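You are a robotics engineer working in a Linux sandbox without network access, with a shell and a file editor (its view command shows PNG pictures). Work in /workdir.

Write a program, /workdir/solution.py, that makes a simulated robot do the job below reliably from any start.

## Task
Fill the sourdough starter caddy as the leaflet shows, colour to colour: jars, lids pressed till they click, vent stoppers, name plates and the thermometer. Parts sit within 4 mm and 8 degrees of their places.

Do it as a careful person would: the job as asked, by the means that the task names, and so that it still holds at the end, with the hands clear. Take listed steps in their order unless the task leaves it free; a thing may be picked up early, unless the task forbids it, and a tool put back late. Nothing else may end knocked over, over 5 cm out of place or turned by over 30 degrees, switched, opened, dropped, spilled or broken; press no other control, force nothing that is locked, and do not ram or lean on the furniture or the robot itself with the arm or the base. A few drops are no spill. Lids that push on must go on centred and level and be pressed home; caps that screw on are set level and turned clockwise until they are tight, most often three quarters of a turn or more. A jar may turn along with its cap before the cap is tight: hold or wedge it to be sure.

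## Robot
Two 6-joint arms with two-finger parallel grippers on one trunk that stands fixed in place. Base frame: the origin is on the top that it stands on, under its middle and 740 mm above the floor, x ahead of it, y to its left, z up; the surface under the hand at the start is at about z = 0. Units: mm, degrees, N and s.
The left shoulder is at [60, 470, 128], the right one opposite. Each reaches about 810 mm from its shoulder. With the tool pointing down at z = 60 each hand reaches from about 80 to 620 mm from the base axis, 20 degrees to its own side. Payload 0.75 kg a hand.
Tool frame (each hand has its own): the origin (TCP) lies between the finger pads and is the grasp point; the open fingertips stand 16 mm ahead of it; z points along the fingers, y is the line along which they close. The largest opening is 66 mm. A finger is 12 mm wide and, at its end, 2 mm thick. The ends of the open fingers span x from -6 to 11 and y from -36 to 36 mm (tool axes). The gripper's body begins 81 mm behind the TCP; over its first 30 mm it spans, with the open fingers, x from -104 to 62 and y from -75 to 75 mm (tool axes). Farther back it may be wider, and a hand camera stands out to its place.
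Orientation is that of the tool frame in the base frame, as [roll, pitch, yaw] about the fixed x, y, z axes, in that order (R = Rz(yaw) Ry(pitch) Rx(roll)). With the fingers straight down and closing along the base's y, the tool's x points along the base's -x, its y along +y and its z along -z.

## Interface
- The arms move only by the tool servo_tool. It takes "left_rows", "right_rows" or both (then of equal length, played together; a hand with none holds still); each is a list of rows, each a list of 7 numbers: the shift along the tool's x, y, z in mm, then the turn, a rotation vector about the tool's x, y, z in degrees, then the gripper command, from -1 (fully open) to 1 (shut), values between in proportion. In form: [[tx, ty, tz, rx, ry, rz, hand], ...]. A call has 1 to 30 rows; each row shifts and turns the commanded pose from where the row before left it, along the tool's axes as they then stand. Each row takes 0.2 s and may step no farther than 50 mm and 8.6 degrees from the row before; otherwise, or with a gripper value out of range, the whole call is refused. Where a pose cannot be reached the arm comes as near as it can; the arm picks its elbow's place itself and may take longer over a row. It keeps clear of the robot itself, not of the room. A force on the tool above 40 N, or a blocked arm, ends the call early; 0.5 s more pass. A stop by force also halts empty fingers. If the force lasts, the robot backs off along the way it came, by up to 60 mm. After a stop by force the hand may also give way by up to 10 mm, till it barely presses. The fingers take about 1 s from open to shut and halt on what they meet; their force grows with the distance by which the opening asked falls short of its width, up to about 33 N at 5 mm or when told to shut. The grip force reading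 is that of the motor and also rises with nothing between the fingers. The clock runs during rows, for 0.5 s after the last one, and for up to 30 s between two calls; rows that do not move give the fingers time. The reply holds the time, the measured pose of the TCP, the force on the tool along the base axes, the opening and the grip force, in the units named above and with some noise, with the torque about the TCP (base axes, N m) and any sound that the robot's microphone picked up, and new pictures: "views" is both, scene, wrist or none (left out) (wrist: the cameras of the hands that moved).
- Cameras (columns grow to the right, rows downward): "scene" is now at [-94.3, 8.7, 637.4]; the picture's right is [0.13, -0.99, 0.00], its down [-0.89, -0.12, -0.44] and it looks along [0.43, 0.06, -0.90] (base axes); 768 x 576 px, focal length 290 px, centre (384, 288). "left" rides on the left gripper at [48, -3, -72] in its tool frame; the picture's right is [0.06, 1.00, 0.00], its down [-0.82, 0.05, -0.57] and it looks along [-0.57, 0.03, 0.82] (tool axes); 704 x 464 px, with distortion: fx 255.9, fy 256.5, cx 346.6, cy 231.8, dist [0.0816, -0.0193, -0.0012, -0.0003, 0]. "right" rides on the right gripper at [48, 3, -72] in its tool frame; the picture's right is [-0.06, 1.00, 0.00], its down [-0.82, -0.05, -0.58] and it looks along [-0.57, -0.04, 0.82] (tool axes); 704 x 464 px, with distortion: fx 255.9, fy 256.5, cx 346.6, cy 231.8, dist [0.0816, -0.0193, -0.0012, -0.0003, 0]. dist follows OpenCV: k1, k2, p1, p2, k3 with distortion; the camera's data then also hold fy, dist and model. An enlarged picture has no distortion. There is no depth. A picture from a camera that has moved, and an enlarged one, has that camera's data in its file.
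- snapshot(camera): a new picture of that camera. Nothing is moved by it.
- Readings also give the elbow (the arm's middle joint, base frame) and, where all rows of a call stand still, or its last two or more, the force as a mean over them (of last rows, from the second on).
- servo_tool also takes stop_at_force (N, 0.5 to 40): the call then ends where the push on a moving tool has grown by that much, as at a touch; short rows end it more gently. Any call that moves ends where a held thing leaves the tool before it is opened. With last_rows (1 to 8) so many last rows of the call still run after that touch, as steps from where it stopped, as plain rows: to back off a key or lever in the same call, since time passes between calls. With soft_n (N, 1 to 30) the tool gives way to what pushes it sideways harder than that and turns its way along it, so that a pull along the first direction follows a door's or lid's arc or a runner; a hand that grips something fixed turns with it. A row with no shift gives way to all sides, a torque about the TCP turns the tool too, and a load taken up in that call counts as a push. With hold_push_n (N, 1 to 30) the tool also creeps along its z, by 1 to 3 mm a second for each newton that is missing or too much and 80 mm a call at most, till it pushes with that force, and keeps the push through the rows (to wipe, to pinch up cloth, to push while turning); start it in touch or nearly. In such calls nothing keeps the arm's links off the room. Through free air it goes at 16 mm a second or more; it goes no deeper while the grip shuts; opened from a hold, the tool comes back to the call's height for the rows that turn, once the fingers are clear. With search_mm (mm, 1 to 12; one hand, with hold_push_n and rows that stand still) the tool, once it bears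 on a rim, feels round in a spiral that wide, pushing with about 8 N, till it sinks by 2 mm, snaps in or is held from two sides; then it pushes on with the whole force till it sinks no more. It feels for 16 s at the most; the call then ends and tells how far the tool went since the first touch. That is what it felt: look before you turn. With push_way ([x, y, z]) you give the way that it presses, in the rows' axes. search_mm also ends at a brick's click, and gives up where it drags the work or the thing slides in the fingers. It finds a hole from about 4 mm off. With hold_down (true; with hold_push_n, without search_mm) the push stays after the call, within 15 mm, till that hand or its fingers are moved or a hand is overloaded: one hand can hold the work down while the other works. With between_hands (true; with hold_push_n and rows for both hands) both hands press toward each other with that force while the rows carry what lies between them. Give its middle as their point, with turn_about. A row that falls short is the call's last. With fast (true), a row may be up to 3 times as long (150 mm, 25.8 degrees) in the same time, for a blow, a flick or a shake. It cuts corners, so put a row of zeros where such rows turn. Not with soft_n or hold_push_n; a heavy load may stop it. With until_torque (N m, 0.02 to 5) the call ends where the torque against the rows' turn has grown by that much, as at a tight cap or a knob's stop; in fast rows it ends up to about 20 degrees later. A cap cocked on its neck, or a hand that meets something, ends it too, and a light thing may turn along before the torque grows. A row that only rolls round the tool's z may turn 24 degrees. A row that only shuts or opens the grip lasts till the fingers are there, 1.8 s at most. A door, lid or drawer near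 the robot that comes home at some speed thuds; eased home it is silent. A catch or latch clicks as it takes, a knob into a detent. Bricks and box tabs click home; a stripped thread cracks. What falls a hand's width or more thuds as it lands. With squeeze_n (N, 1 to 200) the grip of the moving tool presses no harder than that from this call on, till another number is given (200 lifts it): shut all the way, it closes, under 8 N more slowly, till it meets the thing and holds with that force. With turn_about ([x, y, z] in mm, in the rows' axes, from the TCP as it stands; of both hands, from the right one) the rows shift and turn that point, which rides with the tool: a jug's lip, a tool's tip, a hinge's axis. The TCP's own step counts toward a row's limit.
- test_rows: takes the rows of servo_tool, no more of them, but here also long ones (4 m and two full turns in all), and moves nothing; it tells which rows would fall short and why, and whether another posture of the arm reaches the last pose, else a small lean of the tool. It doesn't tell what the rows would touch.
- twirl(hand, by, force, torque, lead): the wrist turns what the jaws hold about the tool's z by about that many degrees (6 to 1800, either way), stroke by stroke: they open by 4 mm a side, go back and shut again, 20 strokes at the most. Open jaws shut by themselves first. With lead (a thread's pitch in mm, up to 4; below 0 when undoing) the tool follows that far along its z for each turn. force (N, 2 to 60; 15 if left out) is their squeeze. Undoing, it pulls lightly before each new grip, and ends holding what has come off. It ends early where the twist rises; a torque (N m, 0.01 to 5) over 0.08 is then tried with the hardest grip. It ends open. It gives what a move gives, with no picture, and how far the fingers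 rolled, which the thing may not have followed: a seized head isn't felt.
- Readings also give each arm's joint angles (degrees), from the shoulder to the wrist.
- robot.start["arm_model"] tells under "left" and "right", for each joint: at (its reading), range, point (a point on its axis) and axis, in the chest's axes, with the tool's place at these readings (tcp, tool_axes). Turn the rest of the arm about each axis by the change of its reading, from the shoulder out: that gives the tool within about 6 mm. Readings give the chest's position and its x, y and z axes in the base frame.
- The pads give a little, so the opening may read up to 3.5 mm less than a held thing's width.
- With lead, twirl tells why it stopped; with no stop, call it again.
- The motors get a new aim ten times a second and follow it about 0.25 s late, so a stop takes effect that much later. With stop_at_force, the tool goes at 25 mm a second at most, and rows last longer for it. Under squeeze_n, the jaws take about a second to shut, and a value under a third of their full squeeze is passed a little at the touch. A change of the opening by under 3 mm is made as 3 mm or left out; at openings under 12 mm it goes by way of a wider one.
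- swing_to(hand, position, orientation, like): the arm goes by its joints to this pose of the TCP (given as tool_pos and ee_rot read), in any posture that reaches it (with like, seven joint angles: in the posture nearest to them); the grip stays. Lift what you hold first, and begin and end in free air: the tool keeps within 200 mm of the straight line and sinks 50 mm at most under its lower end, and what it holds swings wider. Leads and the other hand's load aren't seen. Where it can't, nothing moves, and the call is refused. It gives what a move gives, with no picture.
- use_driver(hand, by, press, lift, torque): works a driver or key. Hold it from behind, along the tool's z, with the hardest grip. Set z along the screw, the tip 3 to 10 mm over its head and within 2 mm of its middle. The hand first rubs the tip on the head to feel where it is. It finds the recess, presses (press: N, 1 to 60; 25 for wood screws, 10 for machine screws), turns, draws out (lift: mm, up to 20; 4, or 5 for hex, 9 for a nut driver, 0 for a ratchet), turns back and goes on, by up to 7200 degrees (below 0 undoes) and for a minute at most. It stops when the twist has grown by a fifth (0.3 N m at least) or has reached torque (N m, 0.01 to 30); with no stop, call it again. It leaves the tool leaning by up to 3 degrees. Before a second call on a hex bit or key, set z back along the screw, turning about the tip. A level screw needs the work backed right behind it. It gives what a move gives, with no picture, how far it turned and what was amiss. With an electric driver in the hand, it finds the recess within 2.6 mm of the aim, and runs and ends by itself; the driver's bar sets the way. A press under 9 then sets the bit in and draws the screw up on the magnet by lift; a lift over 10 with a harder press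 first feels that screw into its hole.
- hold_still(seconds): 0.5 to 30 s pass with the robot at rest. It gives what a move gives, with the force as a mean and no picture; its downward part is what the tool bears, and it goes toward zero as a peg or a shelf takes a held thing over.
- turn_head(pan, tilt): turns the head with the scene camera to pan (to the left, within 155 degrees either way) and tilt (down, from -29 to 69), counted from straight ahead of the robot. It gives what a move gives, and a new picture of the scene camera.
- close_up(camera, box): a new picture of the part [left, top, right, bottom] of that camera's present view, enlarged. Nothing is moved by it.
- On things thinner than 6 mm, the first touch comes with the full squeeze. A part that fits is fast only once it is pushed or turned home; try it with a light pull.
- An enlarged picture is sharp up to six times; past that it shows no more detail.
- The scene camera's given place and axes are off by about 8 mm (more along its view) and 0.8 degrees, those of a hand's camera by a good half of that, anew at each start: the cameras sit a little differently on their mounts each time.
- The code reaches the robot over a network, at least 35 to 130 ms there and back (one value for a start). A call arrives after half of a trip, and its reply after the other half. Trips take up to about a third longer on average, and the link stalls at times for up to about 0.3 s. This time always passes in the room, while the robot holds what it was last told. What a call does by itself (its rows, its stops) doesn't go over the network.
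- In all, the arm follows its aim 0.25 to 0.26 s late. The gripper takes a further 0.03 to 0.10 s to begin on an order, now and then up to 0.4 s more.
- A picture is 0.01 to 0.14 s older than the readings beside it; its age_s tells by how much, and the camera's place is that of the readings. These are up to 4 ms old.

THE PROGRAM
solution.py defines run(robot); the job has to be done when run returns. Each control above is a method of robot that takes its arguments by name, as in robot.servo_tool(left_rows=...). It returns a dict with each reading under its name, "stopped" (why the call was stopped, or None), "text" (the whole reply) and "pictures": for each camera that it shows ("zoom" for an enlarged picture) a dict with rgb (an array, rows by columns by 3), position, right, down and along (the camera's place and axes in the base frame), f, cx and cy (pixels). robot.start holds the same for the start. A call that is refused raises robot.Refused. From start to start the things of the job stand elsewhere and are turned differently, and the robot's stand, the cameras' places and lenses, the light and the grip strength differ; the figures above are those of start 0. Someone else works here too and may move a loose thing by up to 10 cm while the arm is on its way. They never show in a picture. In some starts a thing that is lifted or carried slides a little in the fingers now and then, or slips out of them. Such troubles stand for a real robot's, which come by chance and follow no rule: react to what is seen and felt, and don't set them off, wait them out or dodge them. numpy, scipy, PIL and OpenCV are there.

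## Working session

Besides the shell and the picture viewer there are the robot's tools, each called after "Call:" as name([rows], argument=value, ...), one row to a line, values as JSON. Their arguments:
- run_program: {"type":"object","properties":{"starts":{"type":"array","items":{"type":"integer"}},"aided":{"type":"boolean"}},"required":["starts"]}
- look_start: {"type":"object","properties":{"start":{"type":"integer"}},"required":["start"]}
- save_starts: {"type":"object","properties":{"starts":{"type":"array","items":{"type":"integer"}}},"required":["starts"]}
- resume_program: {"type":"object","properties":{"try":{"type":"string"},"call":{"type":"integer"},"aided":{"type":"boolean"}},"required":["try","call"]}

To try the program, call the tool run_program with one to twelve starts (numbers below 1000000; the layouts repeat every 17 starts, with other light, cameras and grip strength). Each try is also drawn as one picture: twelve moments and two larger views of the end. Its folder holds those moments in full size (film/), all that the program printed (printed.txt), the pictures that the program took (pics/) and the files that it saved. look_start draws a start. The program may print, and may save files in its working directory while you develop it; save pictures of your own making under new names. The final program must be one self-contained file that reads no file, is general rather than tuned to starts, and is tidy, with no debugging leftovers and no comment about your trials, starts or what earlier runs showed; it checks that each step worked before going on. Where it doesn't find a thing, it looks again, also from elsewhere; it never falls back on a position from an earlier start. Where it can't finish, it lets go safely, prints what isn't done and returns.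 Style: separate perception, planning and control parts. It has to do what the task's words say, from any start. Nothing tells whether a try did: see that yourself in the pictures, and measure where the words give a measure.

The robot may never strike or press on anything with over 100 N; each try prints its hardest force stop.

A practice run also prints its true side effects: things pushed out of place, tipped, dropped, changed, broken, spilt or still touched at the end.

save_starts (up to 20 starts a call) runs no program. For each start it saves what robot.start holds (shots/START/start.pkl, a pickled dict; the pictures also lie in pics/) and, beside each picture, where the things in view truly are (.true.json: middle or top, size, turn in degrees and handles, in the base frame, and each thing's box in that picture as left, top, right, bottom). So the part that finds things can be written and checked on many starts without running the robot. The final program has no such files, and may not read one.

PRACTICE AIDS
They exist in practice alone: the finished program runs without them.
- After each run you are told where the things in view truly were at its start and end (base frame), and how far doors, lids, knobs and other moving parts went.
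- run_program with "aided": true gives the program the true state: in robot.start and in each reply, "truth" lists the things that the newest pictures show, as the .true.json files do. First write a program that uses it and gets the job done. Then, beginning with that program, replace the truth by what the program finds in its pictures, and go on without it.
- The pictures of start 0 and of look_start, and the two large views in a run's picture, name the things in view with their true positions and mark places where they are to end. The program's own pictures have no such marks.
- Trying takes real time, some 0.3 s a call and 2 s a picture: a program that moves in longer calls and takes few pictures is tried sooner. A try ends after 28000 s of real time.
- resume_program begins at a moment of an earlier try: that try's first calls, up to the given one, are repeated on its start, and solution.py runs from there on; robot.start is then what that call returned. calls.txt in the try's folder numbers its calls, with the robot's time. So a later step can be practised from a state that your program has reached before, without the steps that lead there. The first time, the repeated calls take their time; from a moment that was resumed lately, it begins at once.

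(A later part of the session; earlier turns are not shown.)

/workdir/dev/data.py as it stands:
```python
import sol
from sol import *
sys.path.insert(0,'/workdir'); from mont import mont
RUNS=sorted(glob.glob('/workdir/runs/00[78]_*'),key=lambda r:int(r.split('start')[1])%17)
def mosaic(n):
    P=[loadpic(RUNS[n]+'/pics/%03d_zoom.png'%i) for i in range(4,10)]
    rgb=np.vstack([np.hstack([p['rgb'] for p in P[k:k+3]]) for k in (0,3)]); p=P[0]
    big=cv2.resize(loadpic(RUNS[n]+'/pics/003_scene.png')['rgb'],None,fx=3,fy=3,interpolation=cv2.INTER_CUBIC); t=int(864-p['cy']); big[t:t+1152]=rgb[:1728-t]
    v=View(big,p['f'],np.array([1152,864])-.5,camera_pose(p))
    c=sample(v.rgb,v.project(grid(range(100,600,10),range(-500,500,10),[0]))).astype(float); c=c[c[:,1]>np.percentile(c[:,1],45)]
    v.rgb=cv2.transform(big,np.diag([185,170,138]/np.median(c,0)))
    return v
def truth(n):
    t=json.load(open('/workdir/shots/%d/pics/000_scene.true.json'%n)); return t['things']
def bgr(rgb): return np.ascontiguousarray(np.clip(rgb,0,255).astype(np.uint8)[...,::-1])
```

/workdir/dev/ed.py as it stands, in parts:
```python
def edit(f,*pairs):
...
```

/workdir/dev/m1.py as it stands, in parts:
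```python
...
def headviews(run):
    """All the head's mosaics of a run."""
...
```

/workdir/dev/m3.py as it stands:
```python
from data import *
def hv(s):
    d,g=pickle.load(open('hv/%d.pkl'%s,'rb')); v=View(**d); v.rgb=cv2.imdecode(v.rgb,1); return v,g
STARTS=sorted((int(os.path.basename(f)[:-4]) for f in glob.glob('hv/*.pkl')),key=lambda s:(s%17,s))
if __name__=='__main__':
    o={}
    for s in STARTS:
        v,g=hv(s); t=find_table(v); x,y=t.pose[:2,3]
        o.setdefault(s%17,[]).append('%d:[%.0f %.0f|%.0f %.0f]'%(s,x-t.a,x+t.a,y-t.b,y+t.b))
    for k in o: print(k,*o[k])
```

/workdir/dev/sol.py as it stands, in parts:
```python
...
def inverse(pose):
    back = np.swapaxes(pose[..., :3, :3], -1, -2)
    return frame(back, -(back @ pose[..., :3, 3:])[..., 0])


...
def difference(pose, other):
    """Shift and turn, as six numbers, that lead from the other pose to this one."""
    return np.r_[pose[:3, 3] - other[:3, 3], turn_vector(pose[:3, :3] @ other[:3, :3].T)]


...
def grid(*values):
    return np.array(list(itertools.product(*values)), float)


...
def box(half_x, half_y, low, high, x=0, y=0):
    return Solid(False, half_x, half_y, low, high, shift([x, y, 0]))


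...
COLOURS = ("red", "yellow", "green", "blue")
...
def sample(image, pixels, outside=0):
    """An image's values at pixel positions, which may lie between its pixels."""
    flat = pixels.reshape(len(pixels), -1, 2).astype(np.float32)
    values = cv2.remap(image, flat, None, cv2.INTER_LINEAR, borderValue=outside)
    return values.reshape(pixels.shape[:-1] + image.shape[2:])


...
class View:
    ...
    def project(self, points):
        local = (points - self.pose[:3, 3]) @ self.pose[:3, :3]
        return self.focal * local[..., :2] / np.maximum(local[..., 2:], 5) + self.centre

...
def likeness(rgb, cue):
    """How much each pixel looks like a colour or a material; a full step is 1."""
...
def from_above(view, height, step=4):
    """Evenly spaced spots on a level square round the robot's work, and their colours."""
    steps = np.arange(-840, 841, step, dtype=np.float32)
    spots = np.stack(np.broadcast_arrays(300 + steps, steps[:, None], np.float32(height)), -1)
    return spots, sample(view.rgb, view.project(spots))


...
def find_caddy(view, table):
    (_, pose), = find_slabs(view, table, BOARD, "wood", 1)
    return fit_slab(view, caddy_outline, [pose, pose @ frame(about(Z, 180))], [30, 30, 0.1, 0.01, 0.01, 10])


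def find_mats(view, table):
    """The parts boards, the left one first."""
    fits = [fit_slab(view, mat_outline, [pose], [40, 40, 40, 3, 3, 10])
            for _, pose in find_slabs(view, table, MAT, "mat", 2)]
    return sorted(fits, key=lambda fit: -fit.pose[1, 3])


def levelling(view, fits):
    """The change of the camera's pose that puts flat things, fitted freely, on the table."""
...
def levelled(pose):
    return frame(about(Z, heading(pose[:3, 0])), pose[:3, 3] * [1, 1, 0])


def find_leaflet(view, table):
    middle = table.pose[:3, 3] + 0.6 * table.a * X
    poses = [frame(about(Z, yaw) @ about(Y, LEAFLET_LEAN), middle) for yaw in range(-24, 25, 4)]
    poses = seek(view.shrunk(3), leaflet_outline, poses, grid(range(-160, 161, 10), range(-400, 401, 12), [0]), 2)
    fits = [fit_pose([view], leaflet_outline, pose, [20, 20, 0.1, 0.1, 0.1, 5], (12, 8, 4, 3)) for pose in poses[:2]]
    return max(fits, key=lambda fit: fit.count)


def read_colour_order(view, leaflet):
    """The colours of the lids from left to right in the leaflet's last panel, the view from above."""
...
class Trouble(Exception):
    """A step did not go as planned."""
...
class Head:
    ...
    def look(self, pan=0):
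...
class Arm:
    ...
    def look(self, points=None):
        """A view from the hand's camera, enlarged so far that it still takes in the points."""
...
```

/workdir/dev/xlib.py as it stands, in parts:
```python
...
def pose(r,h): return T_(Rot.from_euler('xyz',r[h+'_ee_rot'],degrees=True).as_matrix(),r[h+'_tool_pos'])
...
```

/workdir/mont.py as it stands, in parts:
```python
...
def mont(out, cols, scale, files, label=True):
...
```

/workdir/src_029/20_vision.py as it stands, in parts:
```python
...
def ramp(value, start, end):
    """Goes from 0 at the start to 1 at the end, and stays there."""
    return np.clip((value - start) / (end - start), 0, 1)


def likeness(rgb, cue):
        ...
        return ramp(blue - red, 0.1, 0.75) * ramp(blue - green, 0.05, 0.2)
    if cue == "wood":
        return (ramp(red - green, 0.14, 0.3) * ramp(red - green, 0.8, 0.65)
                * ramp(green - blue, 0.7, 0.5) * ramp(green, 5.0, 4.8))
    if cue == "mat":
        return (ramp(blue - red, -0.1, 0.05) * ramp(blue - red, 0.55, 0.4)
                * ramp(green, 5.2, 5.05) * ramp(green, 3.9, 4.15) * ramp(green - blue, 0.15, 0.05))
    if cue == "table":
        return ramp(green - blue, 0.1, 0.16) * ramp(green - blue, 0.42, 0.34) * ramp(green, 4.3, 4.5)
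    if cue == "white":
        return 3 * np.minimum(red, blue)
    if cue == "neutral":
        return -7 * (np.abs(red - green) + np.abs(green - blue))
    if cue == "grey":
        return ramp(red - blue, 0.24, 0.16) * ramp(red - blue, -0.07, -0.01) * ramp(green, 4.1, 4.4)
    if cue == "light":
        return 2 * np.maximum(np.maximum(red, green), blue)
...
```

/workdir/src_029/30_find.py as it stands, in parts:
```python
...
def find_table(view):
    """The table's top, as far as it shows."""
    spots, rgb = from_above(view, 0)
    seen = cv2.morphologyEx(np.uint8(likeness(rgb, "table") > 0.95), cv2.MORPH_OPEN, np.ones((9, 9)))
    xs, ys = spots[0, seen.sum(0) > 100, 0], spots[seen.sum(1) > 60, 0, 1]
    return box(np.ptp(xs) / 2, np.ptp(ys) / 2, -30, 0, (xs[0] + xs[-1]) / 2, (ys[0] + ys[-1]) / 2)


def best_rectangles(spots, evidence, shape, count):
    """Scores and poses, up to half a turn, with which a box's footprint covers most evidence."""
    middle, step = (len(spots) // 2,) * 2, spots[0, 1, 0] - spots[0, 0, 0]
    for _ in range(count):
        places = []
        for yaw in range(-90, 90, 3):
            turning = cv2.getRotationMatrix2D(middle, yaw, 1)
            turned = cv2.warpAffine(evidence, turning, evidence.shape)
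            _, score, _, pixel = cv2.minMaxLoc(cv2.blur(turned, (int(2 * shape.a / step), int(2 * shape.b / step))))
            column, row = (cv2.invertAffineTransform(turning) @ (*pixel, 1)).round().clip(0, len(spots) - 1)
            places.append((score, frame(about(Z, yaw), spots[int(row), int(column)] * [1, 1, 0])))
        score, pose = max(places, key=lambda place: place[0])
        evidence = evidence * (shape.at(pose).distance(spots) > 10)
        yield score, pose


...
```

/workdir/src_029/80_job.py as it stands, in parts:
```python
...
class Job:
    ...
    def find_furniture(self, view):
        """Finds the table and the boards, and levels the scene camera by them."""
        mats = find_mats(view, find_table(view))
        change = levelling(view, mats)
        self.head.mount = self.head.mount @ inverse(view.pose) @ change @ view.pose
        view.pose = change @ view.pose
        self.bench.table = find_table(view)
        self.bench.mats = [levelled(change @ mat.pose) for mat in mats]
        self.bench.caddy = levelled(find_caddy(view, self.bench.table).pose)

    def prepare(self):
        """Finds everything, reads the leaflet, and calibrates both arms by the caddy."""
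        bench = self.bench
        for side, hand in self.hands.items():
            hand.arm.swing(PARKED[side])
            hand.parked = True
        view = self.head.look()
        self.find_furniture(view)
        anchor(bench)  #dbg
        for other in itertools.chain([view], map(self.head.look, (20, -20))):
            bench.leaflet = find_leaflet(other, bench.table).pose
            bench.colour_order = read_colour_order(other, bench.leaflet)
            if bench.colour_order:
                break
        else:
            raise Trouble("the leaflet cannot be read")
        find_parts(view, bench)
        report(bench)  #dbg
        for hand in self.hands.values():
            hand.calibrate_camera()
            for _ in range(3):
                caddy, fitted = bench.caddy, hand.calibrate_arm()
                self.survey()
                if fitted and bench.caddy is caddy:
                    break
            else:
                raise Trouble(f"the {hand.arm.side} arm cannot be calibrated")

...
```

```bash
cd /workdir/dev; cat > m4.py <<'E'
from m3 import *
for s in (192,158,171,186):
    v,g=hv(s); P=grid(range(-60,360,8),range(-400,400,8),[0]); c=sample(v.rgb,v.project(P)).astype(float)
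    r,gr,b=np.log(c+8).T; print(s,g*100)
    for lo in np.arange(4.7,5.6,.1):
        m=(gr>=lo)&(gr<lo+.1)
        if m.sum()>40: print('  %.1f n%d g-b'%(lo,m.sum()),np.percentile((gr-b)[m],[10,50,90])*100,'r-g',np.percentile((r-gr)[m],[10,50,90])*100)
ims=[]
for s in (192,158,171,186,178,185):
    v,g=hv(s); sp,rgb=from_above(v,0); ims+= [bgr(rgb),cv2.cvtColor(np.uint8(255*likeness(rgb,'table')),cv2.COLOR_GRAY2BGR)]
mont('../v/a.png',4,.8,ims)
E
python3 m4.py
```

```text
192 [83.  82.9 85.2]
  4.7 n183 g-b [-2.6  0.8 20. ] r-g [-3.5  0.   9. ]
  4.8 n446 g-b [-1.5  0.  17.8] r-g [-2.3 -0.8  6.6]
  4.9 n238 g-b [ 0.  17.  21.5] r-g [-1.4  6.5  9.1]
  5.0 n416 g-b [15.5 18.6 21.6] r-g [5.5 7.7 9.8]
  5.1 n957 g-b [15.6 17.  21.4] r-g [5.  6.1 8.6]
  5.2 n751 g-b [14.8 17.  20. ] r-g [4.2 5.4 7.3]
  5.3 n1222 g-b [11.8 14.4 16. ] r-g [0.9 2.8 3.9]
158 [ 96.4 105.6 119. ]
  4.7 n304 g-b [-3.9 -2.5 13.7] r-g [-2.7 -1.7  5.1]
  4.8 n260 g-b [-3.8 12.9 15.4] r-g [-1.7  3.8  6. ]
  4.9 n526 g-b [12.5 14.5 16.8] r-g [3.4 4.8 7. ]
  5.0 n1256 g-b [12.7 14.2 16.4] r-g [2.5 3.6 4.9]
  5.1 n413 g-b [12.2 17.  20.7] r-g [2.4 6.  8.5]
  5.2 n797 g-b [16.3 18.  19.3] r-g [5.9 7.  8.3]
  5.3 n358 g-b [17.1 18.  19. ] r-g [7.1 7.7 8.5]
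171 [85.3 89.9 92. ]
  4.7 n463 g-b [-0.9  0.   0.9] r-g [-2.7 -1.8 -0.8]
  4.8 n105 g-b [-0.8  0.  22.1] r-g [-2.4 -1.6  8.5]
  4.9 n125 g-b [ 2.8 20.1 21.6] r-g [1.4 7.6 8.7]
  5.0 n212 g-b [17.1 20.  21. ] r-g [6.5 7.9 9. ]
  5.1 n707 g-b [18.8 20.1 20.9] r-g [7.3 7.9 8.6]
  5.2 n2212 g-b [18.7 19.8 20.7] r-g [5.9 6.8 7.4]
  5.3 n313 g-b [16.6 17.8 18.9] r-g [4.3 5.3 5.8]
186 [110.8 109.7 106.2]
  4.7 n135 g-b [-4.3 -0.9 18. ] r-g [-4.6 -1.7  6.5]
  4.8 n155 g-b [ 0.8 16.5 19.7] r-g [-0.8  5.1  8.2]
  4.9 n223 g-b [ 2.3  4.3 20.1] r-g [0.7 2.7 7.9]
  5.0 n253 g-b [18.  19.6 21.8] r-g [4.8 6.  8.6]
  5.1 n1143 g-b [17.8 19.1 20.5] r-g [4.5 5.6 7.5]
  5.2 n1196 g-b [16.  19.7 21.6] r-g [4.7 7.1 9.4]
  5.3 n814 g-b [19.8 22.1 24.4] r-g [ 8.2  9.8 11.5]
  5.4 n43 g-b [22.2 23.5 24.4] r-g [ 9.9 10.5 11.4]
```

View /workdir/v/a.png

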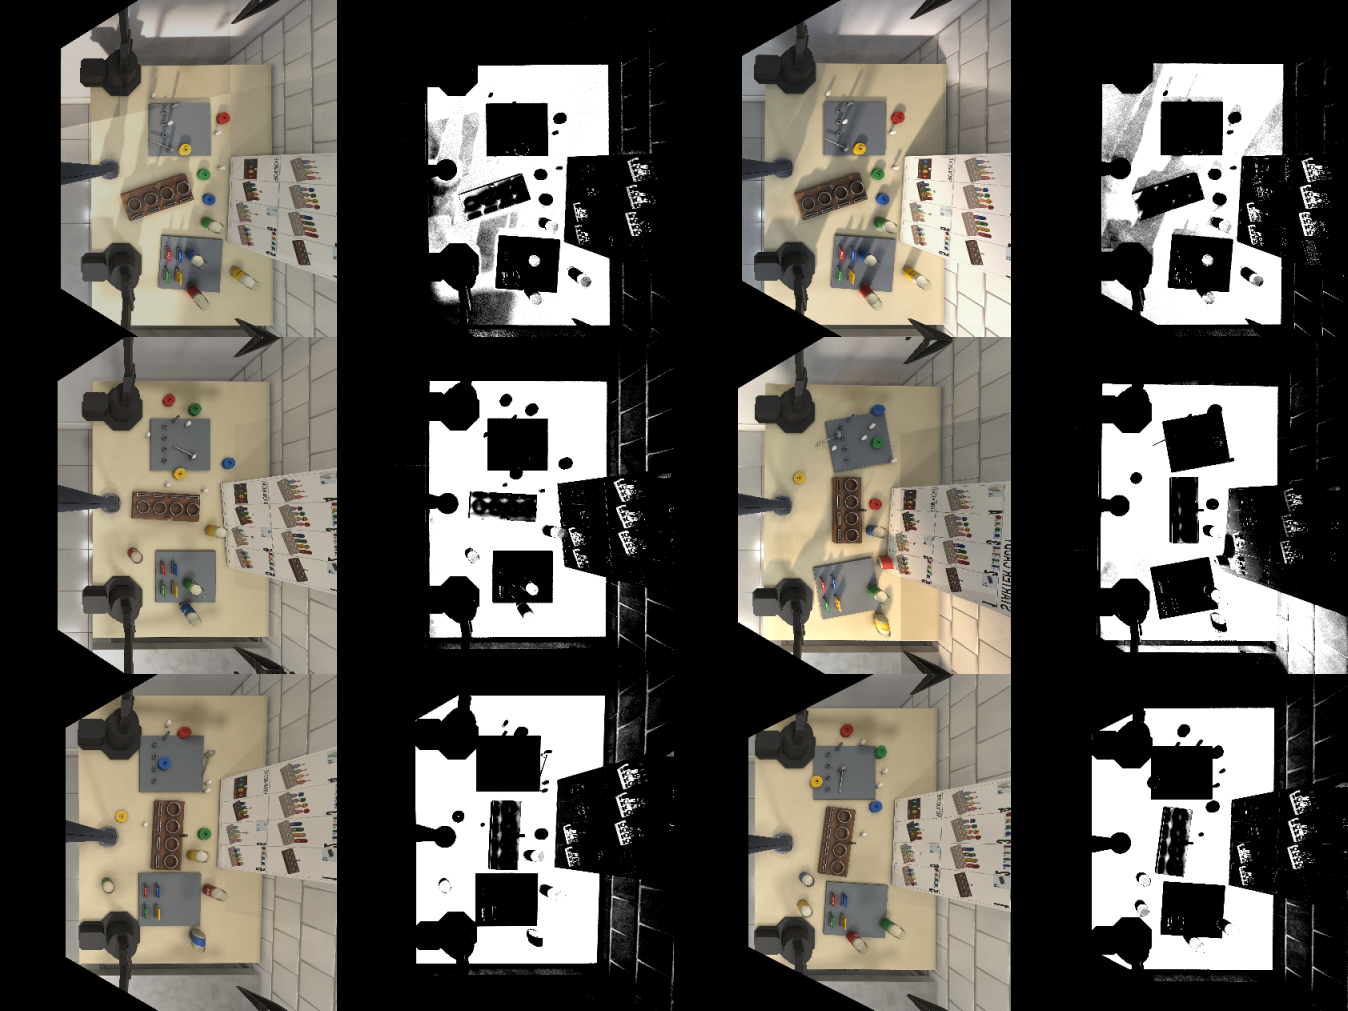

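```bash
cd /workdir; grep -n "table" src/*.py | grep -v '"""' | cut -c1-190; cat src/14_things.py
```

```text
src/14_things.py:9:# The caddy's frame lies on the table under its middle; x runs along the row, y to the tube.
src/14_things.py:89:        self.table = self.caddy = self.leaflet = self.colour_order = None
src/14_things.py:101:        table = self.table
src/14_things.py:102:        sides = [box(2000, 100, 0, 1000, 0, way * (table.b + 250)) for way in (1, -1)]
src/14_things.py:103:        return [wall.at(table.pose) for wall in [box(100, 2000, 0, 1000, table.a + 95)] + sides]
src/20_vision.py:111:    if cue == "table":
src/30_find.py:51:def find_table(view):
src/30_find.py:54:    seen = cv2.morphologyEx(np.uint8(likeness(rgb, "table") > 0.95), cv2.MORPH_OPEN, np.ones((9, 9)))
src/30_find.py:75:def find_slabs(view, table, slab, cue, count):
src/30_find.py:78:    return best_rectangles(spots, likeness(rgb, cue) * (table.distance(spots) < slab.high + 1), slab, count)
src/30_find.py:90:def find_caddy(view, table):
src/30_find.py:91:    (_, pose), = find_slabs(view, table, BOARD, "wood", 1)
src/30_find.py:95:def find_mats(view, table):
src/30_find.py:98:            for _, pose in find_slabs(view, table, MAT, "mat", 2)]
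src/30_find.py:121:def find_leaflet(view, table):
src/30_find.py:122:    middle = table.pose[:3, 3] + 0.6 * table.a * X
src/30_find.py:201:    for spot in spots[(bench.table.distance(spots) < 21) & ~on_leaflet]:
src/30_find.py:334:    return (replace(bench.table, low=-500, high=500).distance(points) < -margin) & (reach < 775 - margin)
src/40_plan.py:113:        self.ground = [replace(bench.table, a=2000, b=2000)] + bench.walls()
src/40_plan.py:124:        overhang = (self.bench.table.distance(points[0] * [1, 1, 0] - 15 * Z) + balls[:, 3]).max(1)
src/80_job.py:25:        mats = find_mats(view, find_table(view))
src/80_job.py:29:        self.bench.table = find_table(view)
src/80_job.py:31:        self.bench.caddy = levelled(find_caddy(view, self.bench.table).pose)
src/80_job.py:43:            bench.leaflet = find_leaflet(other, bench.table).pose
src/80_job.py:70:            bench.move_caddy(levelled(find_caddy(view, bench.table).pose))
# ======================================================================================
# Models: the things of the job
# ======================================================================================

COLOURS = ("red", "yellow", "green", "blue")
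STEPS = ("jar", "lid", "stopper", "plate", "thermometer")
BENEATH = {"lid": "jar", "stopper": "lid"}

# The caddy's frame lies on the table under its middle; x runs along the row, y to the tube.
PLACE_X = (-120.0, -40.0, 40.0, 120.0)
BOARD = box(163, 67, 0, 24)
RING_Y, RING_TOP, RING_INNER, RING_OUTER = 8.0, 40.5, 26.8, 31.0
SLOT_Y, SLOT_TOP, SLOT_INNER, SLOT_OUTER = -50.0, 33.5, (26.75, 3.25), (30.5, 6.5)
TUBE_Y, TUBE_TOP, TUBE_INNER, TUBE_OUTER = 54.0, 64.0, 2.8, 6.8
LID_TOP = 104.0
TUBE_MOUTH = np.array([0, TUBE_Y, TUBE_TOP])

# A part's frame lies in its middle with z up; a plate's face looks along -y.
SHAPES = {
    "jar": [drum(26, -39, 24.2), drum(23.6, 24.2, 39)],
    "lid": [drum(27.5, -9, 4.1), drum(10, 4.1, 9)],
    "stopper": [cone(3.6, 4.8, -13, -9.2), drum(4.8, -9.2, -2), drum(9, -2, 11), cone(9, 7.5, 11, 13)],
    "plate": [box(26, 2.5, -18, 18)],
    "thermometer": [cone(1, 2.45, -59, -55), drum(2.45, -55, 47.5), drum(17, 47.5, 57.2), cone(17, 15.8, 57.2, 58.7)],
}
SUNK_UP_TO = {"jar": -20, "lid": -10, "stopper": -3, "plate": -4, "thermometer": -15}
LID_BORE = 24.5
JAR_BAND, VENT, DIAL_HUB = drum(26.05, -31, 5.8), drum(5.05, 0, 7.3), drum(1.4, 0, 58.7)
JAR_REVERSED = frame(about(X, 180), (JAR_BAND.low + JAR_BAND.high) * Z)       # leaves the band where it is
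STEM_TIP, STEM, DIAL, _ = SHAPES["thermometer"]
DIAL_MIDDLE = 53 * Z
STARTER_RADIUS, STARTER_LEVEL = 24.2, {"red": 12, "yellow": 19, "green": 15.5, "blue": 10.5}


def orientations(tilt, count, sweep=360):
    """Rotations with one tilt and evenly spread headings."""
    return list(about(Z, np.arange(count) * sweep / count) @ about(X, tilt))


# The ways in which a loose part may rest.
RESTING = {
    "jar": (orientations(0, 1) + orientations(15, 6) + orientations(90, 20) + orientations(50, 12)
            + orientations(180, 1)),
    "lid": orientations(0, 1) + orientations(20, 6) + orientations(90, 16) + orientations(180, 1),
    "stopper": orientations(0, 1) + orientations(85, 16),
    "plate": orientations(0, 18, 180) + orientations(90, 12, 180) + orientations(50, 12),
}
# The y and z of a seated part's middle, in the caddy's frame.
SEAT = {"jar": (RING_Y, 63), "lid": (RING_Y, 100), "stopper": (RING_Y, 111),
        "plate": (SLOT_Y, 42), "thermometer": (TUBE_Y, 83)}

TABLE_SPOTS = grid(range(100, 600, 10), range(-500, 500, 10), [0])

# The two parts boards; x points away from the end with the holders.
MAT = box(149.6, 129.6, 0, 10)
PLATE_HOLDERS = [box(7, 32, 10, 19, x, y) for x in (-125, -70) for y in (-52, 48)]
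SOCKETS = [drum(10, 10, 21, -85, y) for y in (-85, -28, 28, 85)] + [drum(8, 10, 52, -40, -115)]

# The leaflet's frame lies in the middle of its foot; its face looks along -x.
LEAFLET, LEAFLET_LEAN = box(2, 210, 0, 297, 2), 27


def aligned(kind, pose, like):
    """Of the poses in which a part looks the same, the one that is turned most like another."""
    if kind == "plate":
        rotations = pose[:3, :3] @ turn(180 * np.eye(4)[:, 1:])
        return frame(max(rotations, key=lambda rotation: np.trace(rotation.T @ like[:3, :3])), pose[:3, 3])
    return frame(turn_between(like[:3, 2], pose[:3, 2]) @ like[:3, :3], pose[:3, 3])


@dataclass(eq=False)
class Part:
    kind: str
    colour: str = None
    pose: np.ndarray = None     # None while it is not known where the part is
    place: int = None           # its place in the caddy, once it sits there

    def __str__(self):
        return f"{self.colour} {self.kind}" if self.colour else self.kind

    def solids(self):
        return [] if self.pose is None else [solid.at(self.pose) for solid in SHAPES[self.kind]]


class Bench:
    """What is known of the table and of everything on it."""

    def __init__(self):
        self.table = self.caddy = self.leaflet = self.colour_order = None
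        self.mats = []
        self.mirages = []       # kinds and places of parts that were seen from afar but were not there
        self.setbacks = []      # hands and tool poses with which something failed
        self.parts = [Part(kind, colour) for kind in ("jar", "lid", "plate") for colour in COLOURS]
        self.parts += [Part("stopper") for _ in COLOURS] + [Part("thermometer")]

    def slabs(self):
        return [MAT.at(mat) for mat in self.mats] + [BOARD.at(self.caddy)]

    def walls(self):
        """The wall behind the table, and bounds a little way off its sides."""
        table = self.table
        sides = [box(2000, 100, 0, 1000, 0, way * (table.b + 250)) for way in (1, -1)]
        return [wall.at(table.pose) for wall in [box(100, 2000, 0, 1000, table.a + 95)] + sides]

    def mat_rims(self):
        rims = [box(MAT.a, 1, 0, MAT.high, 0, y) for y in (-MAT.b, MAT.b)]
        rims += [box(1, MAT.b, 0, MAT.high, x, 0) for x in (-MAT.a, MAT.a)]
        return [rim.at(mat) for rim in rims for mat in self.mats]

    def fittings(self):
        """Holders, sockets, rings, slots and tubes."""
        steel = [drum(TUBE_OUTER, 0, TUBE_TOP, 0, TUBE_Y)]
        for x in PLACE_X:
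            steel += [drum(RING_OUTER, 0, RING_TOP, x, RING_Y), box(*SLOT_OUTER, 0, SLOT_TOP, x, SLOT_Y)]
        groups = zip([self.caddy] + self.mats, (steel, PLATE_HOLDERS, SOCKETS))
        return [solid.at(pose) for pose, solids in groups for solid in solids]

    def others(self, part=None):
        return [solid for other in self.parts if other is not part for solid in other.solids()]

    def floor(self, points):
        """The height of the table, mat, caddy or fitted lid under points."""
        points = np.asarray(points) * [1, 1, 0] + Z
        lids = [drum(RING_INNER, 0, LID_TOP, x, RING_Y).at(self.caddy)
                for place, x in enumerate(PLACE_X) if self.is_filled("lid", place)]
        return np.max([slab.high * (slab.distance(points) < 0) for slab in self.slabs() + lids], 0)

    def is_on_caddy(self, pose):
        return pose is not None and self.floor(pose[:3, 3]) >= BOARD.high

    def move_caddy(self, pose):
        for part in self.parts:
            if self.is_on_caddy(part.pose):
                part.pose = pose @ inverse(self.caddy) @ part.pose
        self.caddy = pose

    def doubt(self, part):
        """Gives up the pose of a part, and keeps in mind that it misled."""
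        self.mirages.append((part.kind, part.pose[:3, 3]))
        part.pose = None

    def slots(self):
        return [self.seat("plate", place) for place in range(len(PLACE_X))]

    def is_filled(self, kind, place):
        return any((part.kind, part.place) == (kind, place) for part in self.parts)

    def is_ready(self, kind, place):
        """Whether what a part sits on is in place."""
        return kind not in BENEATH or self.is_filled(BENEATH[kind], place)

    def homes(self, kind):
        """The poses in which the caddy or a holder keeps this kind of part standing."""
        standing = frame(about(Z, -90), 28 * Z)
        holders = [self.mats[0] @ holder.pose @ standing for holder in PLATE_HOLDERS if kind == "plate"]
        return holders + [self.seat(kind, place) for place in range(len(PLACE_X)) if self.is_ready(kind, place)]

    def seat(self, kind, place):
        x = 0 if kind == "thermometer" else PLACE_X[place]
        return self.caddy @ shift([x, *SEAT[kind]])
```

```bash
cd /workdir; cat src/70_hand.py | grep -v '#dbg'
```

```text
# ======================================================================================
# Control: what a hand does with the parts
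# ======================================================================================

class CaddyMoved(Trouble):
    """The caddy is not where it was last seen."""


class HoldChanged(Trouble):
    """A part has moved so far in the fingers that the way to put it must be planned anew."""


def surroundings(kind, pose, margin):
    """Points that enclose a part with a margin."""
    return (placed(pose, surface(kind))[:, None] + margin * np.r_[np.eye(3), -np.eye(3)]).reshape(-1, 3)


class Hand:
    """One arm with its camera, and the part that it holds."""

    # Views of the caddy that bring out the arm's errors: heading, lean, distance, and how far short they aim.
    SIGHTINGS = ((0, 0, 220, 0), (60, 20, 200, 40), (100, 30, 210, 60), (30, -20, 250, 0),
                 (0, 30, 180, 90), (-40, -15, 240, 0), (-100, 30, 210, 60), (-60, 15, 190, 40))
    # Where to try, in the seat's axes, when a part has come down on the rim.
    PECKS = ((0, 0), (0, 0), (0, 1), (0, -1), (1, 0), (-1, 0), (1, 1.7), (-1, -1.7), (-1, 1.7), (1, -1.7))

    def __init__(self, arm, bench):
        self.arm, self.model, self.bench = arm, arm.model, bench
        self.part = None            # what it holds
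        self.held = None            # and that part's pose in the tool frame
        self.goal = None            # the tool pose at which it means to take or put a part
        self.parked = False
        self.balks = 0              # trips in a row that did not get there
        self.doubts = 0             # looks in a row that did not show the part as it is thought to be held

    def planner(self, part=None):
        return Planner(self.bench, {self.arm.side: self.model}, part or self.part)

    def note_setback(self):
        if self.goal is not None:
            self.bench.setbacks.append((self.arm.side, self.goal))
        self.goal = None

    def travel(self, joints):
        """Goes through free air to some joint angles."""
        load = placed(self.held, surface(self.part.kind)) if self.part else None
        if self.part and self.doubts:
            load = np.r_[load, load + 40 * Z]
        waypoints = self.planner().route(self.arm.side, self.arm.joints, joints, self.arm.opening, load)
        self.balks += 1
        if waypoints is None:
            raise Trouble("no way is free")
        self.parked = False
        self.arm.follow(waypoints, 25 if self.part else 38)
        self.balks = 0

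    def hover(self, bearing, reach, lean=0):
        """Goes high over the table, at a bearing and a distance from its shoulder."""
        shoulder = frame(about(Z, bearing), SHOULDER[self.arm.side])
        self.travel(self.model.joints(shoulder @ frame(about(Y, 180 + lean), [reach, 0, 80])))

    def park(self):
        if not self.parked:
            self.travel(PARKED[self.arm.side])
            self.arm.swing(PARKED[self.arm.side])
            self.parked = True

    def calibrate_camera(self):
        """Finds its camera's colour cast from the table, and its mount from the fingers."""
        arm, planner = self.arm, self.planner()
        bare = TABLE_SPOTS[gaps(planner.things + self.bench.slabs(), TABLE_SPOTS) > 20]
        toward = heading(self.bench.caddy[:3, 3] - SHOULDER[arm.side])
        for swing in (0, 25, -25):
            self.hover(toward + swing, 280)
            view = arm.look()
            in_sight = sample(view.cover(planner.things), view.project(bare)) > 5e3
            if in_sight.sum() > 30:
                arm.gains = arm.gains * colour_gains(view, bare[in_sight])
            views = []
            for opening in (30, FULL_OPENING):
                arm.set_grip(opening)
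                views.append(replace(arm.look(), pose=self.model.nominal_camera, blinds=[]))
            mount = find_camera_mount(views, self.model.nominal_camera)
            if mount is not None:
                self.model.camera = mount
                return
        raise Trouble(f"the {arm.side} camera does not show the fingers")

    def calibrate_arm(self):
        """Finds the arm's errors by looking at the caddy from all sides; tells if that worked."""
        caddy, sightings, misses = self.bench.caddy, [], []
        toward = about(Z, heading(caddy[:3, 3] - SHOULDER[self.arm.side]))
        self.model.errors[:] = 0
        for swing, lean, distance, short in self.SIGHTINGS:
            tool = frame(toward @ about(Z, swing) @ about(Y, 180 + lean))
            tool[:3, 3] = caddy[:3, 3] + 35 * Z - short * toward[:, 0] - placed(tool @ self.model.camera, distance * Z)
            tool[2, 3] = max(tool[2, 3], 140)
            while self.model.joints(tool)[2] < 45:
                tool[:3, 3] -= 5 * toward[:, 0]
            joints = self.model.joints(tool).clip(LOWEST_JOINTS, HIGHEST_JOINTS)
            if self.planner().clearances(self.arm.side, joints[None], FULL_OPENING)[0] < 30:
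                continue
            self.travel(joints)
            view = self.arm.look()
            tool = self.model.tool(view.joints)
            fit = find_caddy_roughly_known(view, caddy, tool[:3, 3])
            if fit.support > 0.5 and fit.count > 80:
                sightings.append((view.joints, inverse(tool) @ fit.pose, fit.covariance))
                misses = self.model.calibrate(sightings, caddy)
        return sum(miss < 2 for miss in misses) >= 5

    def approach(self, part, tool):
        """Comes over a part and fits a tool pose to how it truly lies; None if a new plan is needed."""
        arm, handling, expected = self.arm, HANDLING[part.kind], part.pose
        self.goal, grip = tool, inverse(expected) @ tool
        arm.set_grip(openings(part.kind)[0])
        self.travel(self.model.joints(lifted(tool, handling.hover)))
        views = [arm.look(surroundings(part.kind, expected, 35))]
        found = find_part_nearby(views[0], self.bench, part)
        if found is None:
            self.bench.doubt(part)
            raise Trouble(f"the {part} is not where it was")
        part.pose = found
        if not close_to(part.pose, expected, 12, 8):
            return None
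        arm.move(lifted(part.pose @ grip, handling.hover - 28))
        views.append(arm.look(surroundings(part.kind, part.pose, 15)))
        fit = refit_part(views, self.bench, part, part.pose, [3, 3, 3, 1, 1, 3])
        if fit.support < 0.55:
            arm.move(lifted(tool, handling.hover))
            return None
        part.pose = fit.pose
        return part.pose @ grip

    def drag(self, part, tool, target):
        """Draws a part along under the shut fingers' ends."""
        arm = self.arm
        arm.set_grip(0)
        arm.settle(shift(12 * Z) @ tool, FINGERTIP, 1, 4)
        arm.lower(shift(-3 * Z) @ tool, FINGERTIP, 9, 5)
        arm.move(shift((target - part.pose)[:3, 3] - 4 * Z) @ arm.tool, pace=4, free=False)
        arm.move(shift(HANDLING[part.kind].hover * Z) @ arm.tool, free=False)
        part.pose = None

    def take(self, part, tool, opening):
        """Picks up a part that it has approached."""
        arm, handling = self.arm, HANDLING[part.kind]
        if opening < openings(part.kind)[0]:
            arm.set_grip(opening)
        arm.settle(lifted(tool, handling.hover - 32), FINGERTIP, (opening - handling.width) / 7.5, 6)
        arm.move(lifted(tool, 2), pace=8)
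        if arm.height_over(tool, FINGERTIP) > 10:
            raise Trouble(f"the fingers met something on their way to the {part}")
        arm.settle(tool, FINGERTIP, 1.2, 1, tries=3)
        before = arm.tool
        arm.set_grip(0)
        if not -4.5 < arm.opening - handling.width < 2.5:
            arm.set_grip(opening)
            raise Trouble(f"the fingers missed the {part}")
        self.part, self.held, self.doubts = part, centred(part.kind, inverse(before) @ part.pose), 0
        arm.move(shift(14 * Z) @ arm.tool, pace=5, free=False)
        arm.move(lifted(tool, handling.hover), pace=15)

    def has_hold_of(self, part):
        return self.arm.opening > HANDLING[part.kind].width - 8

    def check_hold(self, sunk=False):
        """Looks how the part now sits between the fingers; tells if that could be made out."""
        part = self.part
        if not self.has_hold_of(part):
            raise Trouble(f"the {part} slipped from the fingers")
        view = self.arm.look(surroundings(part.kind, self.arm.tool @ self.held, 8))
        tool = self.model.tool(view.joints)
        fit = fit_in_hand(view, tool, part, self.held, sunk=sunk)
        clear = fit.support > (0.4 if part.kind == "jar" or sunk else 0.55)
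        if clear:
            self.held, self.doubts = fit.pose, 0
        self.doubts += fit.support < 0.35 and not sunk
        if self.doubts > 1:
            raise Trouble(f"it does not show how the {part} is held")
        return clear

    def tool_for(self, pose):
        """The tool pose, near the present one, that has the held part at a pose."""
        return aligned(self.part.kind, pose, self.arm.tool @ self.held) @ inverse(self.held)

    def tool_as_planned(self, pose):
        """The same, provided that it is still near the goal and within the arm's range."""
        tool = self.tool_for(pose)
        if is_strained(self.model, tool) or not close_to(tool, self.goal, 20, 15):
            raise HoldChanged(f"the {self.part} has moved in the fingers")
        return tool

    def bring(self, target):
        """Carries the part over the target, or over a layover if its hold does not allow that."""
        for _ in range(3):
            self.check_hold()
            way = self.planner().way_to_put(self.held, target)
            if way is None:
                raise Trouble(f"the {self.part} cannot be put down as it is held")
            (pose, self.goal), held = way, self.held
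            self.travel(self.model.joints(shift(HANDLING[self.part.kind].hover * Z) @ self.goal))
            self.check_hold()
            if close_to(self.held, held, 8, 8):
                break
        return pose

    def sight(self, seat, wary):
        """Where the hand's own camera sees a seat: by the lid that it lies in, else by the caddy."""
        bench, arm = self.bench, self.arm
        hiding = [solid.at(arm.tool @ self.held) for solid in SHAPES[self.part.kind]]
        if self.part.kind == "stopper":
            lid = min((part for part in bench.parts if part.kind == "lid" and part.place is not None),
                      key=lambda part: length((part.pose - seat)[:3, 3]))
            landmark, outline, view = lid.pose, part_outline(lid), arm.look(surroundings("lid", lid.pose, 12))
        elif self.part.kind == "thermometer":
            landmark, outline, view = bench.caddy, tube_outline, arm.look(placed(bench.caddy, [TUBE_MOUTH]))
        else:
            landmark, outline, view = bench.caddy, caddy_outline, arm.look(BOARD.at(bench.caddy).corners())
            hiding += bench.others(self.part)
        fit = refit([view], outline, landmark, [3, 3, 1.5, 0.3, 0.3, 0.7], hiding)
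        seen = fit.pose @ inverse(landmark) @ seat
        clear, near = fit.count > 8, close_to(seen, seat, 7, 3)
        if wary and (fit.refuted or (clear and not near)):
            raise CaddyMoved("the caddy is not where it was")
        return replace(fit, pose=seen) if clear and near else Fit(seat, 0, 0)

    def is_seated(self, seat, slack):
        """Whether the held part has gone in; the thermometer must also fill the tube's dark hole."""
        kind, reached = self.part.kind, self.arm.tool @ self.held
        if (reached - seat)[2, 3] > slack:
            return False
        if kind != "thermometer":
            return close_to(reached, aligned(kind, seat, reached), 8, 10)
        view = self.arm.look(placed(self.bench.caddy, [TUBE_MOUTH]))
        hole = refit([view], tube_outline, self.bench.caddy, [3, 3, 0.5, 0.1, 0.1, 0.1])
        return hole.support < 0.75

    def insert(self, seat, wary=True):
        """Puts the held part into a seat, and gives the seat as it was seen; if wary, only one seen well."""
        arm, kind = self.arm, self.part.kind
        handling, heard = HANDLING[kind], arm.link.clicks
        first = self.sight(seat, wary)
        arm.move(shift((handling.travel + 12) * Z) @ self.tool_as_planned(first.pose))
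        for attempt, peck in enumerate(self.PECKS):
            if not self.check_hold() and kind == "thermometer":
                arm.move(shift([*peck, 3]) @ arm.tool)
                continue
            closer = self.sight(seat, wary)     # from here the fingers may hide too much
            agrees = closer.count and close_to(closer.pose, first.pose, 2.5, 3)
            seen = closer.pose if agrees or closer.count > 0.6 * first.count else first.pose
            tool, tip = self.tool_as_planned(seen @ shift([*peck, 0])), placed(self.held, SHAPES[kind][0].low * Z)
            arm.thread(shift(handling.travel * Z) @ tool, tip)
            arm.lower(tool, tip, handling.touch, 5)
            self.check_hold(sunk=True)
            if arm.link.clicks > heard or self.is_seated(seen, min(handling.slack + attempt, handling.travel - 4)):
                return seen
            arm.move(shift((handling.travel + 12) * Z) @ tool, pace=8, free=False)
        raise Trouble(f"the {self.part} does not go in")

    def set_down(self, pose):
        """Lowers the held part on to something flat and leaves it there."""
        arm, tool, middle = self.arm, self.tool_for(pose), self.held[:3, 3]
        arm.move(shift(12 * Z) @ tool)
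        arm.settle(shift(8 * Z) @ tool, middle, 3, 4, tries=2)
        arm.lower(tool, middle, 7, 12)
        self.let_go(pose)

    def set_down_by_touch(self):
        """Lowers what the fingers hold, however they hold it, on to a free spot and leaves it there."""
        tool = self.planner().spare_stance()
        self.travel(self.model.joints(shift(130 * Z) @ tool))
        self.arm.lower(tool, FINGERTIP, 7, 0)
        self.arm.set_grip(FULL_OPENING)
        self.part.pose = self.part = None
        self.arm.move(shift(130 * Z) @ tool)

    def let_go(self, pose):
        """Opens the fingers and rises from a part that rests at a pose."""
        part, tool = self.part, self.arm.tool
        part.pose, self.part, self.goal = aligned(part.kind, pose, tool @ self.held), None, None
        self.arm.set_grip(openings(part.kind)[1])
        self.arm.move(lifted(tool, HANDLING[part.kind].hover - 15))

    def withdraw(self):
        """After trouble: rises, and puts down what it still holds."""
        arm, part = self.arm, self.part
        with contextlib.suppress(Trouble):
            arm.follow([self.planner().raised(arm.side, arm.joints, min(arm.tool[2, 3] + 45, 230))], 12, free=False)
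        if self.balks > 1 and arm.tool[2, 3] > 210:
            arm.swing(PARKED[arm.side])
        if not part:
            return
        arm.set_grip(0)
        if self.has_hold_of(part) and self.doubts < 2 and self.planner().way_to_put(self.held, None):
            self.set_down(self.bring(None))
        elif arm.opening > 1:
            self.set_down_by_touch()
        else:
            part.pose = self.part = None

    def inspect(self, part, seat):
        """The pose of a part that was just put into a seat; None if it is not there."""
        view = self.arm.look(surroundings(part.kind, seat, 20))
        seat = aligned(part.kind, seat, part.pose)
        fit = refit_part([view], self.bench, part, seat, [1.5, 1.5, 2, 3, 3, 1])
        return fit.pose if fit.support > 0.45 and solidity(view, part, fit.pose) > 0.7 else None

    def press_home(self, seat):
        """Presses on a lid with the fingertips, on either side of its vent."""
        arm = self.arm
        tool = frame(arm.tool[:3, :3], placed(seat, SHAPES["lid"][0].high * Z)) @ shift(-FINGERTIP)
        arm.set_grip(30)
        arm.settle(shift(16 * Z) @ tool, FINGERTIP, 1, 3)
        arm.lower(tool, FINGERTIP, 8, 8)
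        arm.press_till_click(FINGERTIP)
        arm.move(shift(35 * Z) @ tool, free=False)
        arm.set_grip(FULL_OPENING)
```

```bash
cd /workdir/dev; cat > _e.py <<'E'
from ed import edit
edit('30_find.py',('def find_table(view):','def best_rectangles(','''def find_table(view):
    """The table's top: its colour begins at one edge and ends at the opposite one."""
    spots, rgb = from_above(view, 0)
    seen = cv2.morphologyEx(likeness(rgb, "table"), cv2.MORPH_OPEN, np.ones((9, 9)))

    def edges(places, profile, size):
        rises = np.gradient(np.convolve(profile, np.hanning(11), "same"))
        plausible = np.abs(places - places[:, None] - size) < 0.05 * size
        return places[list(np.unravel_index(((rises[:, None] - rises) * plausible).argmax(), plausible.shape))]

    xs, ys = edges(spots[0, :, 0], seen.sum(0), 2 * TABLE.a), edges(spots[:, 0, 1], seen.sum(1), 2 * TABLE.b)
    return box(np.ptp(xs) / 2, np.ptp(ys) / 2, TABLE.low, TABLE.high, xs.mean(), ys.mean())


'''))
edit('14_things.py',('TABLE_SPOTS = grid','TABLE = box(450, 650, -30, 0)\nTABLE_SPOTS = grid'))
edit('20_vision.py',('ramp(green - blue, 0.1, 0.16) * ramp(green - blue, 0.42','ramp(green - blue, 0.08, 0.16) * ramp(green - blue, 0.42'))
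E
cat ed.py; python3 _e.py; ../build.sh; sed -n 48,70p ../src/30_find.py; python3 m3.py
```

```text
def edit(f,*pairs):
    f='/workdir/src/'+f if not f.startswith('/') else f
    s=open(f).read()
    for p in pairs:
        if len(p)==3:
            a,z,b=p; assert s.count(a)==1,(f,a,s.count(a)); i=s.index(a); j=s.index(z,i) if z else len(s); s=s[:i]+b+s[j:]
        else:
            a,b=p; assert s.count(a)==1,(f,a,s.count(a)); s=s.replace(a,b)
    open(f,'w').write(s)
    return spots, sample(view.rgb, view.project(spots))


def find_table(view):
    """The table's top: its colour begins at one edge and ends at the opposite one."""
    spots, rgb = from_above(view, 0)
    seen = cv2.morphologyEx(likeness(rgb, "table"), cv2.MORPH_OPEN, np.ones((9, 9)))

    def edges(places, profile, size):
        rises = np.gradient(np.convolve(profile, np.hanning(11), "same"))
        plausible = np.abs(places - places[:, None] - size) < 0.05 * size
        return places[list(np.unravel_index(((rises[:, None] - rises) * plausible).argmax(), plausible.shape))]

    xs, ys = edges(spots[0, :, 0], seen.sum(0), 2 * TABLE.a), edges(spots[:, 0, 1], seen.sum(1), 2 * TABLE.b)
    return box(np.ptp(xs) / 2, np.ptp(ys) / 2, TABLE.low, TABLE.high, xs.mean(), ys.mean())


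def best_rectangles(spots, evidence, shape, count):
    """Scores and poses, up to half a turn, with which a box's footprint covers most evidence."""
    middle, step = (len(spots) // 2,) * 2, spots[0, 1, 0] - spots[0, 0, 0]
    for _ in range(count):
        places = []
        for yaw in range(-90, 90, 3):
0 170:[-88 820|-528 780]
1 171:[-80 804|-620 660]
2 155:[-80 824|-620 688] 189:[-88 812|-604 696]
3 173:[-104 776|-520 764]
4 174:[-76 836|-740 568]
5 158:[-88 812|-524 780] 192:[-88 816|-516 784]
6 159:[-80 800|-712 556] 193:[-76 800|-692 584]
7 194:[-84 824|-796 520] 800112:[-84 820|-756 540] 820104:[-92 824|-768 556]
8 178:[-148 764|-732 604]
9 162:[-144 780|-576 760] 196:[-140 780|-564 764] 810110:[-132 780|-568 744]
10 163:[-96 792|-760 524] 197:[-84 796|-756 536]
11 181:[-92 812|-516 816]
12 165:[-76 824|-528 756] 199:[-84 828|-528 792] 800100:[-80 804|-524 776]
13 183:[-80 776|-732 504] 217:[-88 816|-748 556] 800101:[-68 860|-808 504]
14 167:[-88 812|-628 672] 201:[-76 800|-608 656] 820111:[-88 820|-612 672]
15 185:[-136 772|-672 636] 820112:[-128 748|-684 588]
16 186:[-92 792|-600 676] 220:[-84 820|-616 696]
```

```bash
cd /workdir/dev; cat > m5.py <<'E'
from m3 import *
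for s in (list(map(int,sys.argv[1:])) or STARTS):
    v,g=hv(s); ms=find_mats(v,find_table(v)); L=levelling(v,ms); d=difference(L@v.pose,v.pose); v.pose=L@v.pose; t=find_table(v); c=find_caddy(v,t); l=find_leaflet(v,t); o=read_colour_order(v,l.pose)
    print(s%17,s,'mats %.2f %.2f'%(ms[0].support,ms[1].support),d[2:5],'caddy %.2f'%c.support,'leaf %.2f'%l.support,'' if o==list(COLOURS) else o)
E
python3 m5.py
```

```text
0 170 mats 0.97 0.96 [-4.7  0.4 -0. ] caddy 0.94 leaf 0.81 
1 171 mats 1.00 0.94 [ 3.9  0.2 -1. ] caddy 0.87 leaf 0.80 
2 155 mats 0.93 0.89 [0.6 0.1 0.3] caddy 0.93 leaf 0.81 
2 189 mats 0.92 0.92 [ 3.8 -0.9 -0. ] caddy 0.94 leaf 0.81 
3 173 mats 0.97 0.88 [ 1.3  0.6 -0.8] caddy 0.85 leaf 0.81 
4 174 mats 0.87 0.90 [3.  0.4 0.5] caddy 0.96 leaf 0.81 
5 158 mats 0.92 0.96 [-5.9  0.4 -0.3] caddy 0.96 leaf 0.81 
5 192 mats 0.94 0.97 [2.  0.1 0.2] caddy 0.96 leaf 0.81 
6 159 mats 0.93 0.94 [21.6  0.3  0.4] caddy 0.92 leaf 0.81 
6 193 mats 0.93 0.94 [11.2 -0.  -0.5] caddy 0.93 leaf 0.81 
7 194 mats 0.89 0.84 [-6.8  0.1 -0.2] caddy 0.94 leaf 0.81 
7 800112 mats 0.89 0.83 [ 4.4 -0.3  0.3] caddy 0.93 leaf 0.81 
7 820104 mats 0.90 0.84 [-12.5  -0.6  -0.1] caddy 0.94 leaf 0.81 
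8 178 mats 0.99 0.89 [-15.6   1.3  -0.1] caddy 0.97 leaf 0.81 
9 162 mats 0.88 0.92 [-10.1  -0.2   0.3] caddy 0.92 leaf 0.81 
9 196 mats 0.92 0.97 [-8.8 -0.3  0.2] caddy 0.94 leaf 0.81 
9 810110 mats 0.90 0.95 [-2.3 -0.4  0. ] caddy 0.94 leaf 0.81 
10 163 mats 0.97 0.97 [ 5.6  0.  -0.4] caddy 0.94 leaf 0.81 
10 197 mats 0.94 0.97 [ 6.9  0.1 -0.2] caddy 0.95 leaf 0.81 
11 181 mats 1.00 0.85 [-14.7  -0.8  -0.6] caddy 0.97 leaf 0.81 
12 165 mats 0.94 0.99 [9.5 0.5 0.4] caddy 0.98 leaf 0.81 
12 199 mats 0.94 0.97 [-11.9   0.2  -0.2] caddy 0.98 leaf 0.81 
12 800100 mats 0.94 0.98 [-3.2 -0.1 -0.7] caddy 0.96 leaf 0.81 
13 183 mats 0.82 0.91 [23.8 -0.4 -0.8] caddy 0.97 leaf 0.81 
13 217 mats 0.87 0.92 [-7.7 -1.  -0.3] caddy 0.97 leaf 0.83 
13 800101 mats 0.82 0.92 [3.9 1.  0.6] caddy 0.96 leaf 0.81 
14 167 mats 0.85 0.94 [-0.4  0.6 -0.3] caddy 0.92 leaf 0.81 
14 201 mats 0.83 0.94 [16.9  0.5 -0.1] caddy 0.93 leaf 0.80 
14 820111 mats 0.85 0.94 [ 6.2  0.7 -0.2] caddy 0.94 leaf 0.81 
15 185 mats 0.84 0.86 [0.1 0.1 0.2] caddy 0.96 leaf 0.81 
15 820112 mats 0.87 0.85 [11.3  0.6 -0.8] caddy 0.94 leaf 0.81 
16 186 mats 0.88 0.92 [ 7.8 -0.1 -0.6] caddy 0.98 leaf 0.72 
16 220 mats 0.93 0.88 [-3.5 -0.4 -0.3] caddy 0.97 leaf 0.78 
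```

```bash
cd /workdir/dev; cat > _e.py <<'E'
from ed import edit
edit('80_job.py',('''        """Finds the table and the boards, and levels the scene camera by them."""
        mats = find_mats(view, find_table(view))
''','''        """Finds the table, the boards and the caddy, and levels the scene camera; tells if that worked."""
        mats = find_mats(view, find_table(view))
        if any(mat.support < 0.5 for mat in mats):
            return False
'''),('''        self.bench.caddy = levelled(find_caddy(view, self.bench.table).pose)

''','''        caddy = find_caddy(view, self.bench.table)
        self.bench.caddy = levelled(caddy.pose)
        return caddy.support > 0.5

'''),('''        view = self.head.look()
        self.find_furniture(view)
''','''        view = next(filter(self.find_furniture, map(self.head.look, (0, 12, -12, 25, -25))), None)
        if view is None:
            raise Trouble("the caddy and the parts boards cannot be made out")
'''))
E
python3 _e.py; ../build.sh; cat > m6.py <<'E'
from m1 import *
for run in sorted(glob.glob('../runs/029_*')):
    V=list(headviews(run)); v=V[0][1]; ms=find_mats(v,find_table(v)); L=levelling(v,ms); M=inverse(v.pose)@L@v.pose; v.pose=v.pose@M; t=find_table(v); c0=find_caddy(v,t); o=[]
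    for n,w,g in V[-4:]:
        w.pose=w.pose@M; c=find_caddy(w,t); o.append('%.2f %s'%(c.support,difference(c.pose,c0.pose)[[0,1,5]]))
    print(run[-3:],*o)
E
python3 m6.py
```

```text
183 0.71 [-0.2  0.1 -0. ] 0.64 [-0.3  0.2 -0. ] 0.64 [-0.3  0.2 -0. ] 0.63 [-0.3  0.2 -0. ]
186 0.70 [-0.2 -0.   0. ] 0.70 [-0.2 -0.   0. ] 0.62 [-0.5  0.   0.1] 0.63 [-0.5  0.   0.1]
189 0.64 [-0.2  0.   0. ] 0.63 [-0.2  0.  -0. ] 0.59 [-0.2 -0.1 -0. ] 0.57 [-0.3 -0.1 -0. ]
192 0.64 [-0.2 -0.2 -0.1] 0.64 [-0.1 -0.2 -0.1] 0.55 [-0.1 -0.4 -0.1] 0.51 [-0.3 -0.4 -0.1]
193 0.67 [-0.1 -0.  -0. ] 0.61 [-0.2  0.1 -0. ] 0.62 [-0.2  0.1 -0. ] 0.60 [-0.1  0.1 -0. ]
194 0.63 [-0.1 -0.   0. ] 0.66 [-0.  0.  0.] 0.58 [0.1 0.2 0. ] 0.56 [-0.   0.2  0. ]
196 0.66 [-0.  -0.2  0. ] 0.68 [-0.  -0.2  0. ] 0.35 [   0.2   16.3 -180. ] 0.60 [-0.  -0.1 -0. ]
197 0.63 [-0.2  0.2  0. ] 0.63 [-0.2  0.2  0. ] 0.53 [-0.3  0.4  0.1] 0.54 [-0.3  0.4  0.1]
199 0.71 [-0.1 -0.1  0. ] 0.72 [-0.1 -0.1  0. ] 0.61 [-0.3 -0.1  0. ] 0.61 [-0.3 -0.1  0. ]
201 0.66 [-0.2 -0.  -0. ] 0.67 [-0.2 -0.  -0. ] 0.55 [-0.2  0.2  0. ] 0.56 [-0.2  0.2  0. ]
217 0.73 [-0.2  0.1  0. ] 0.72 [-0.2  0.1  0. ] 0.61 [-0.4  0.1  0. ] 0.63 [-0.4  0.1  0. ]
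220 0.69 [-0.4 -0.  -0. ] 0.69 [-0.4 -0.  -0. ] 0.61 [-0.4 -0.1  0. ] 0.61 [-0.4 -0.   0. ]
```

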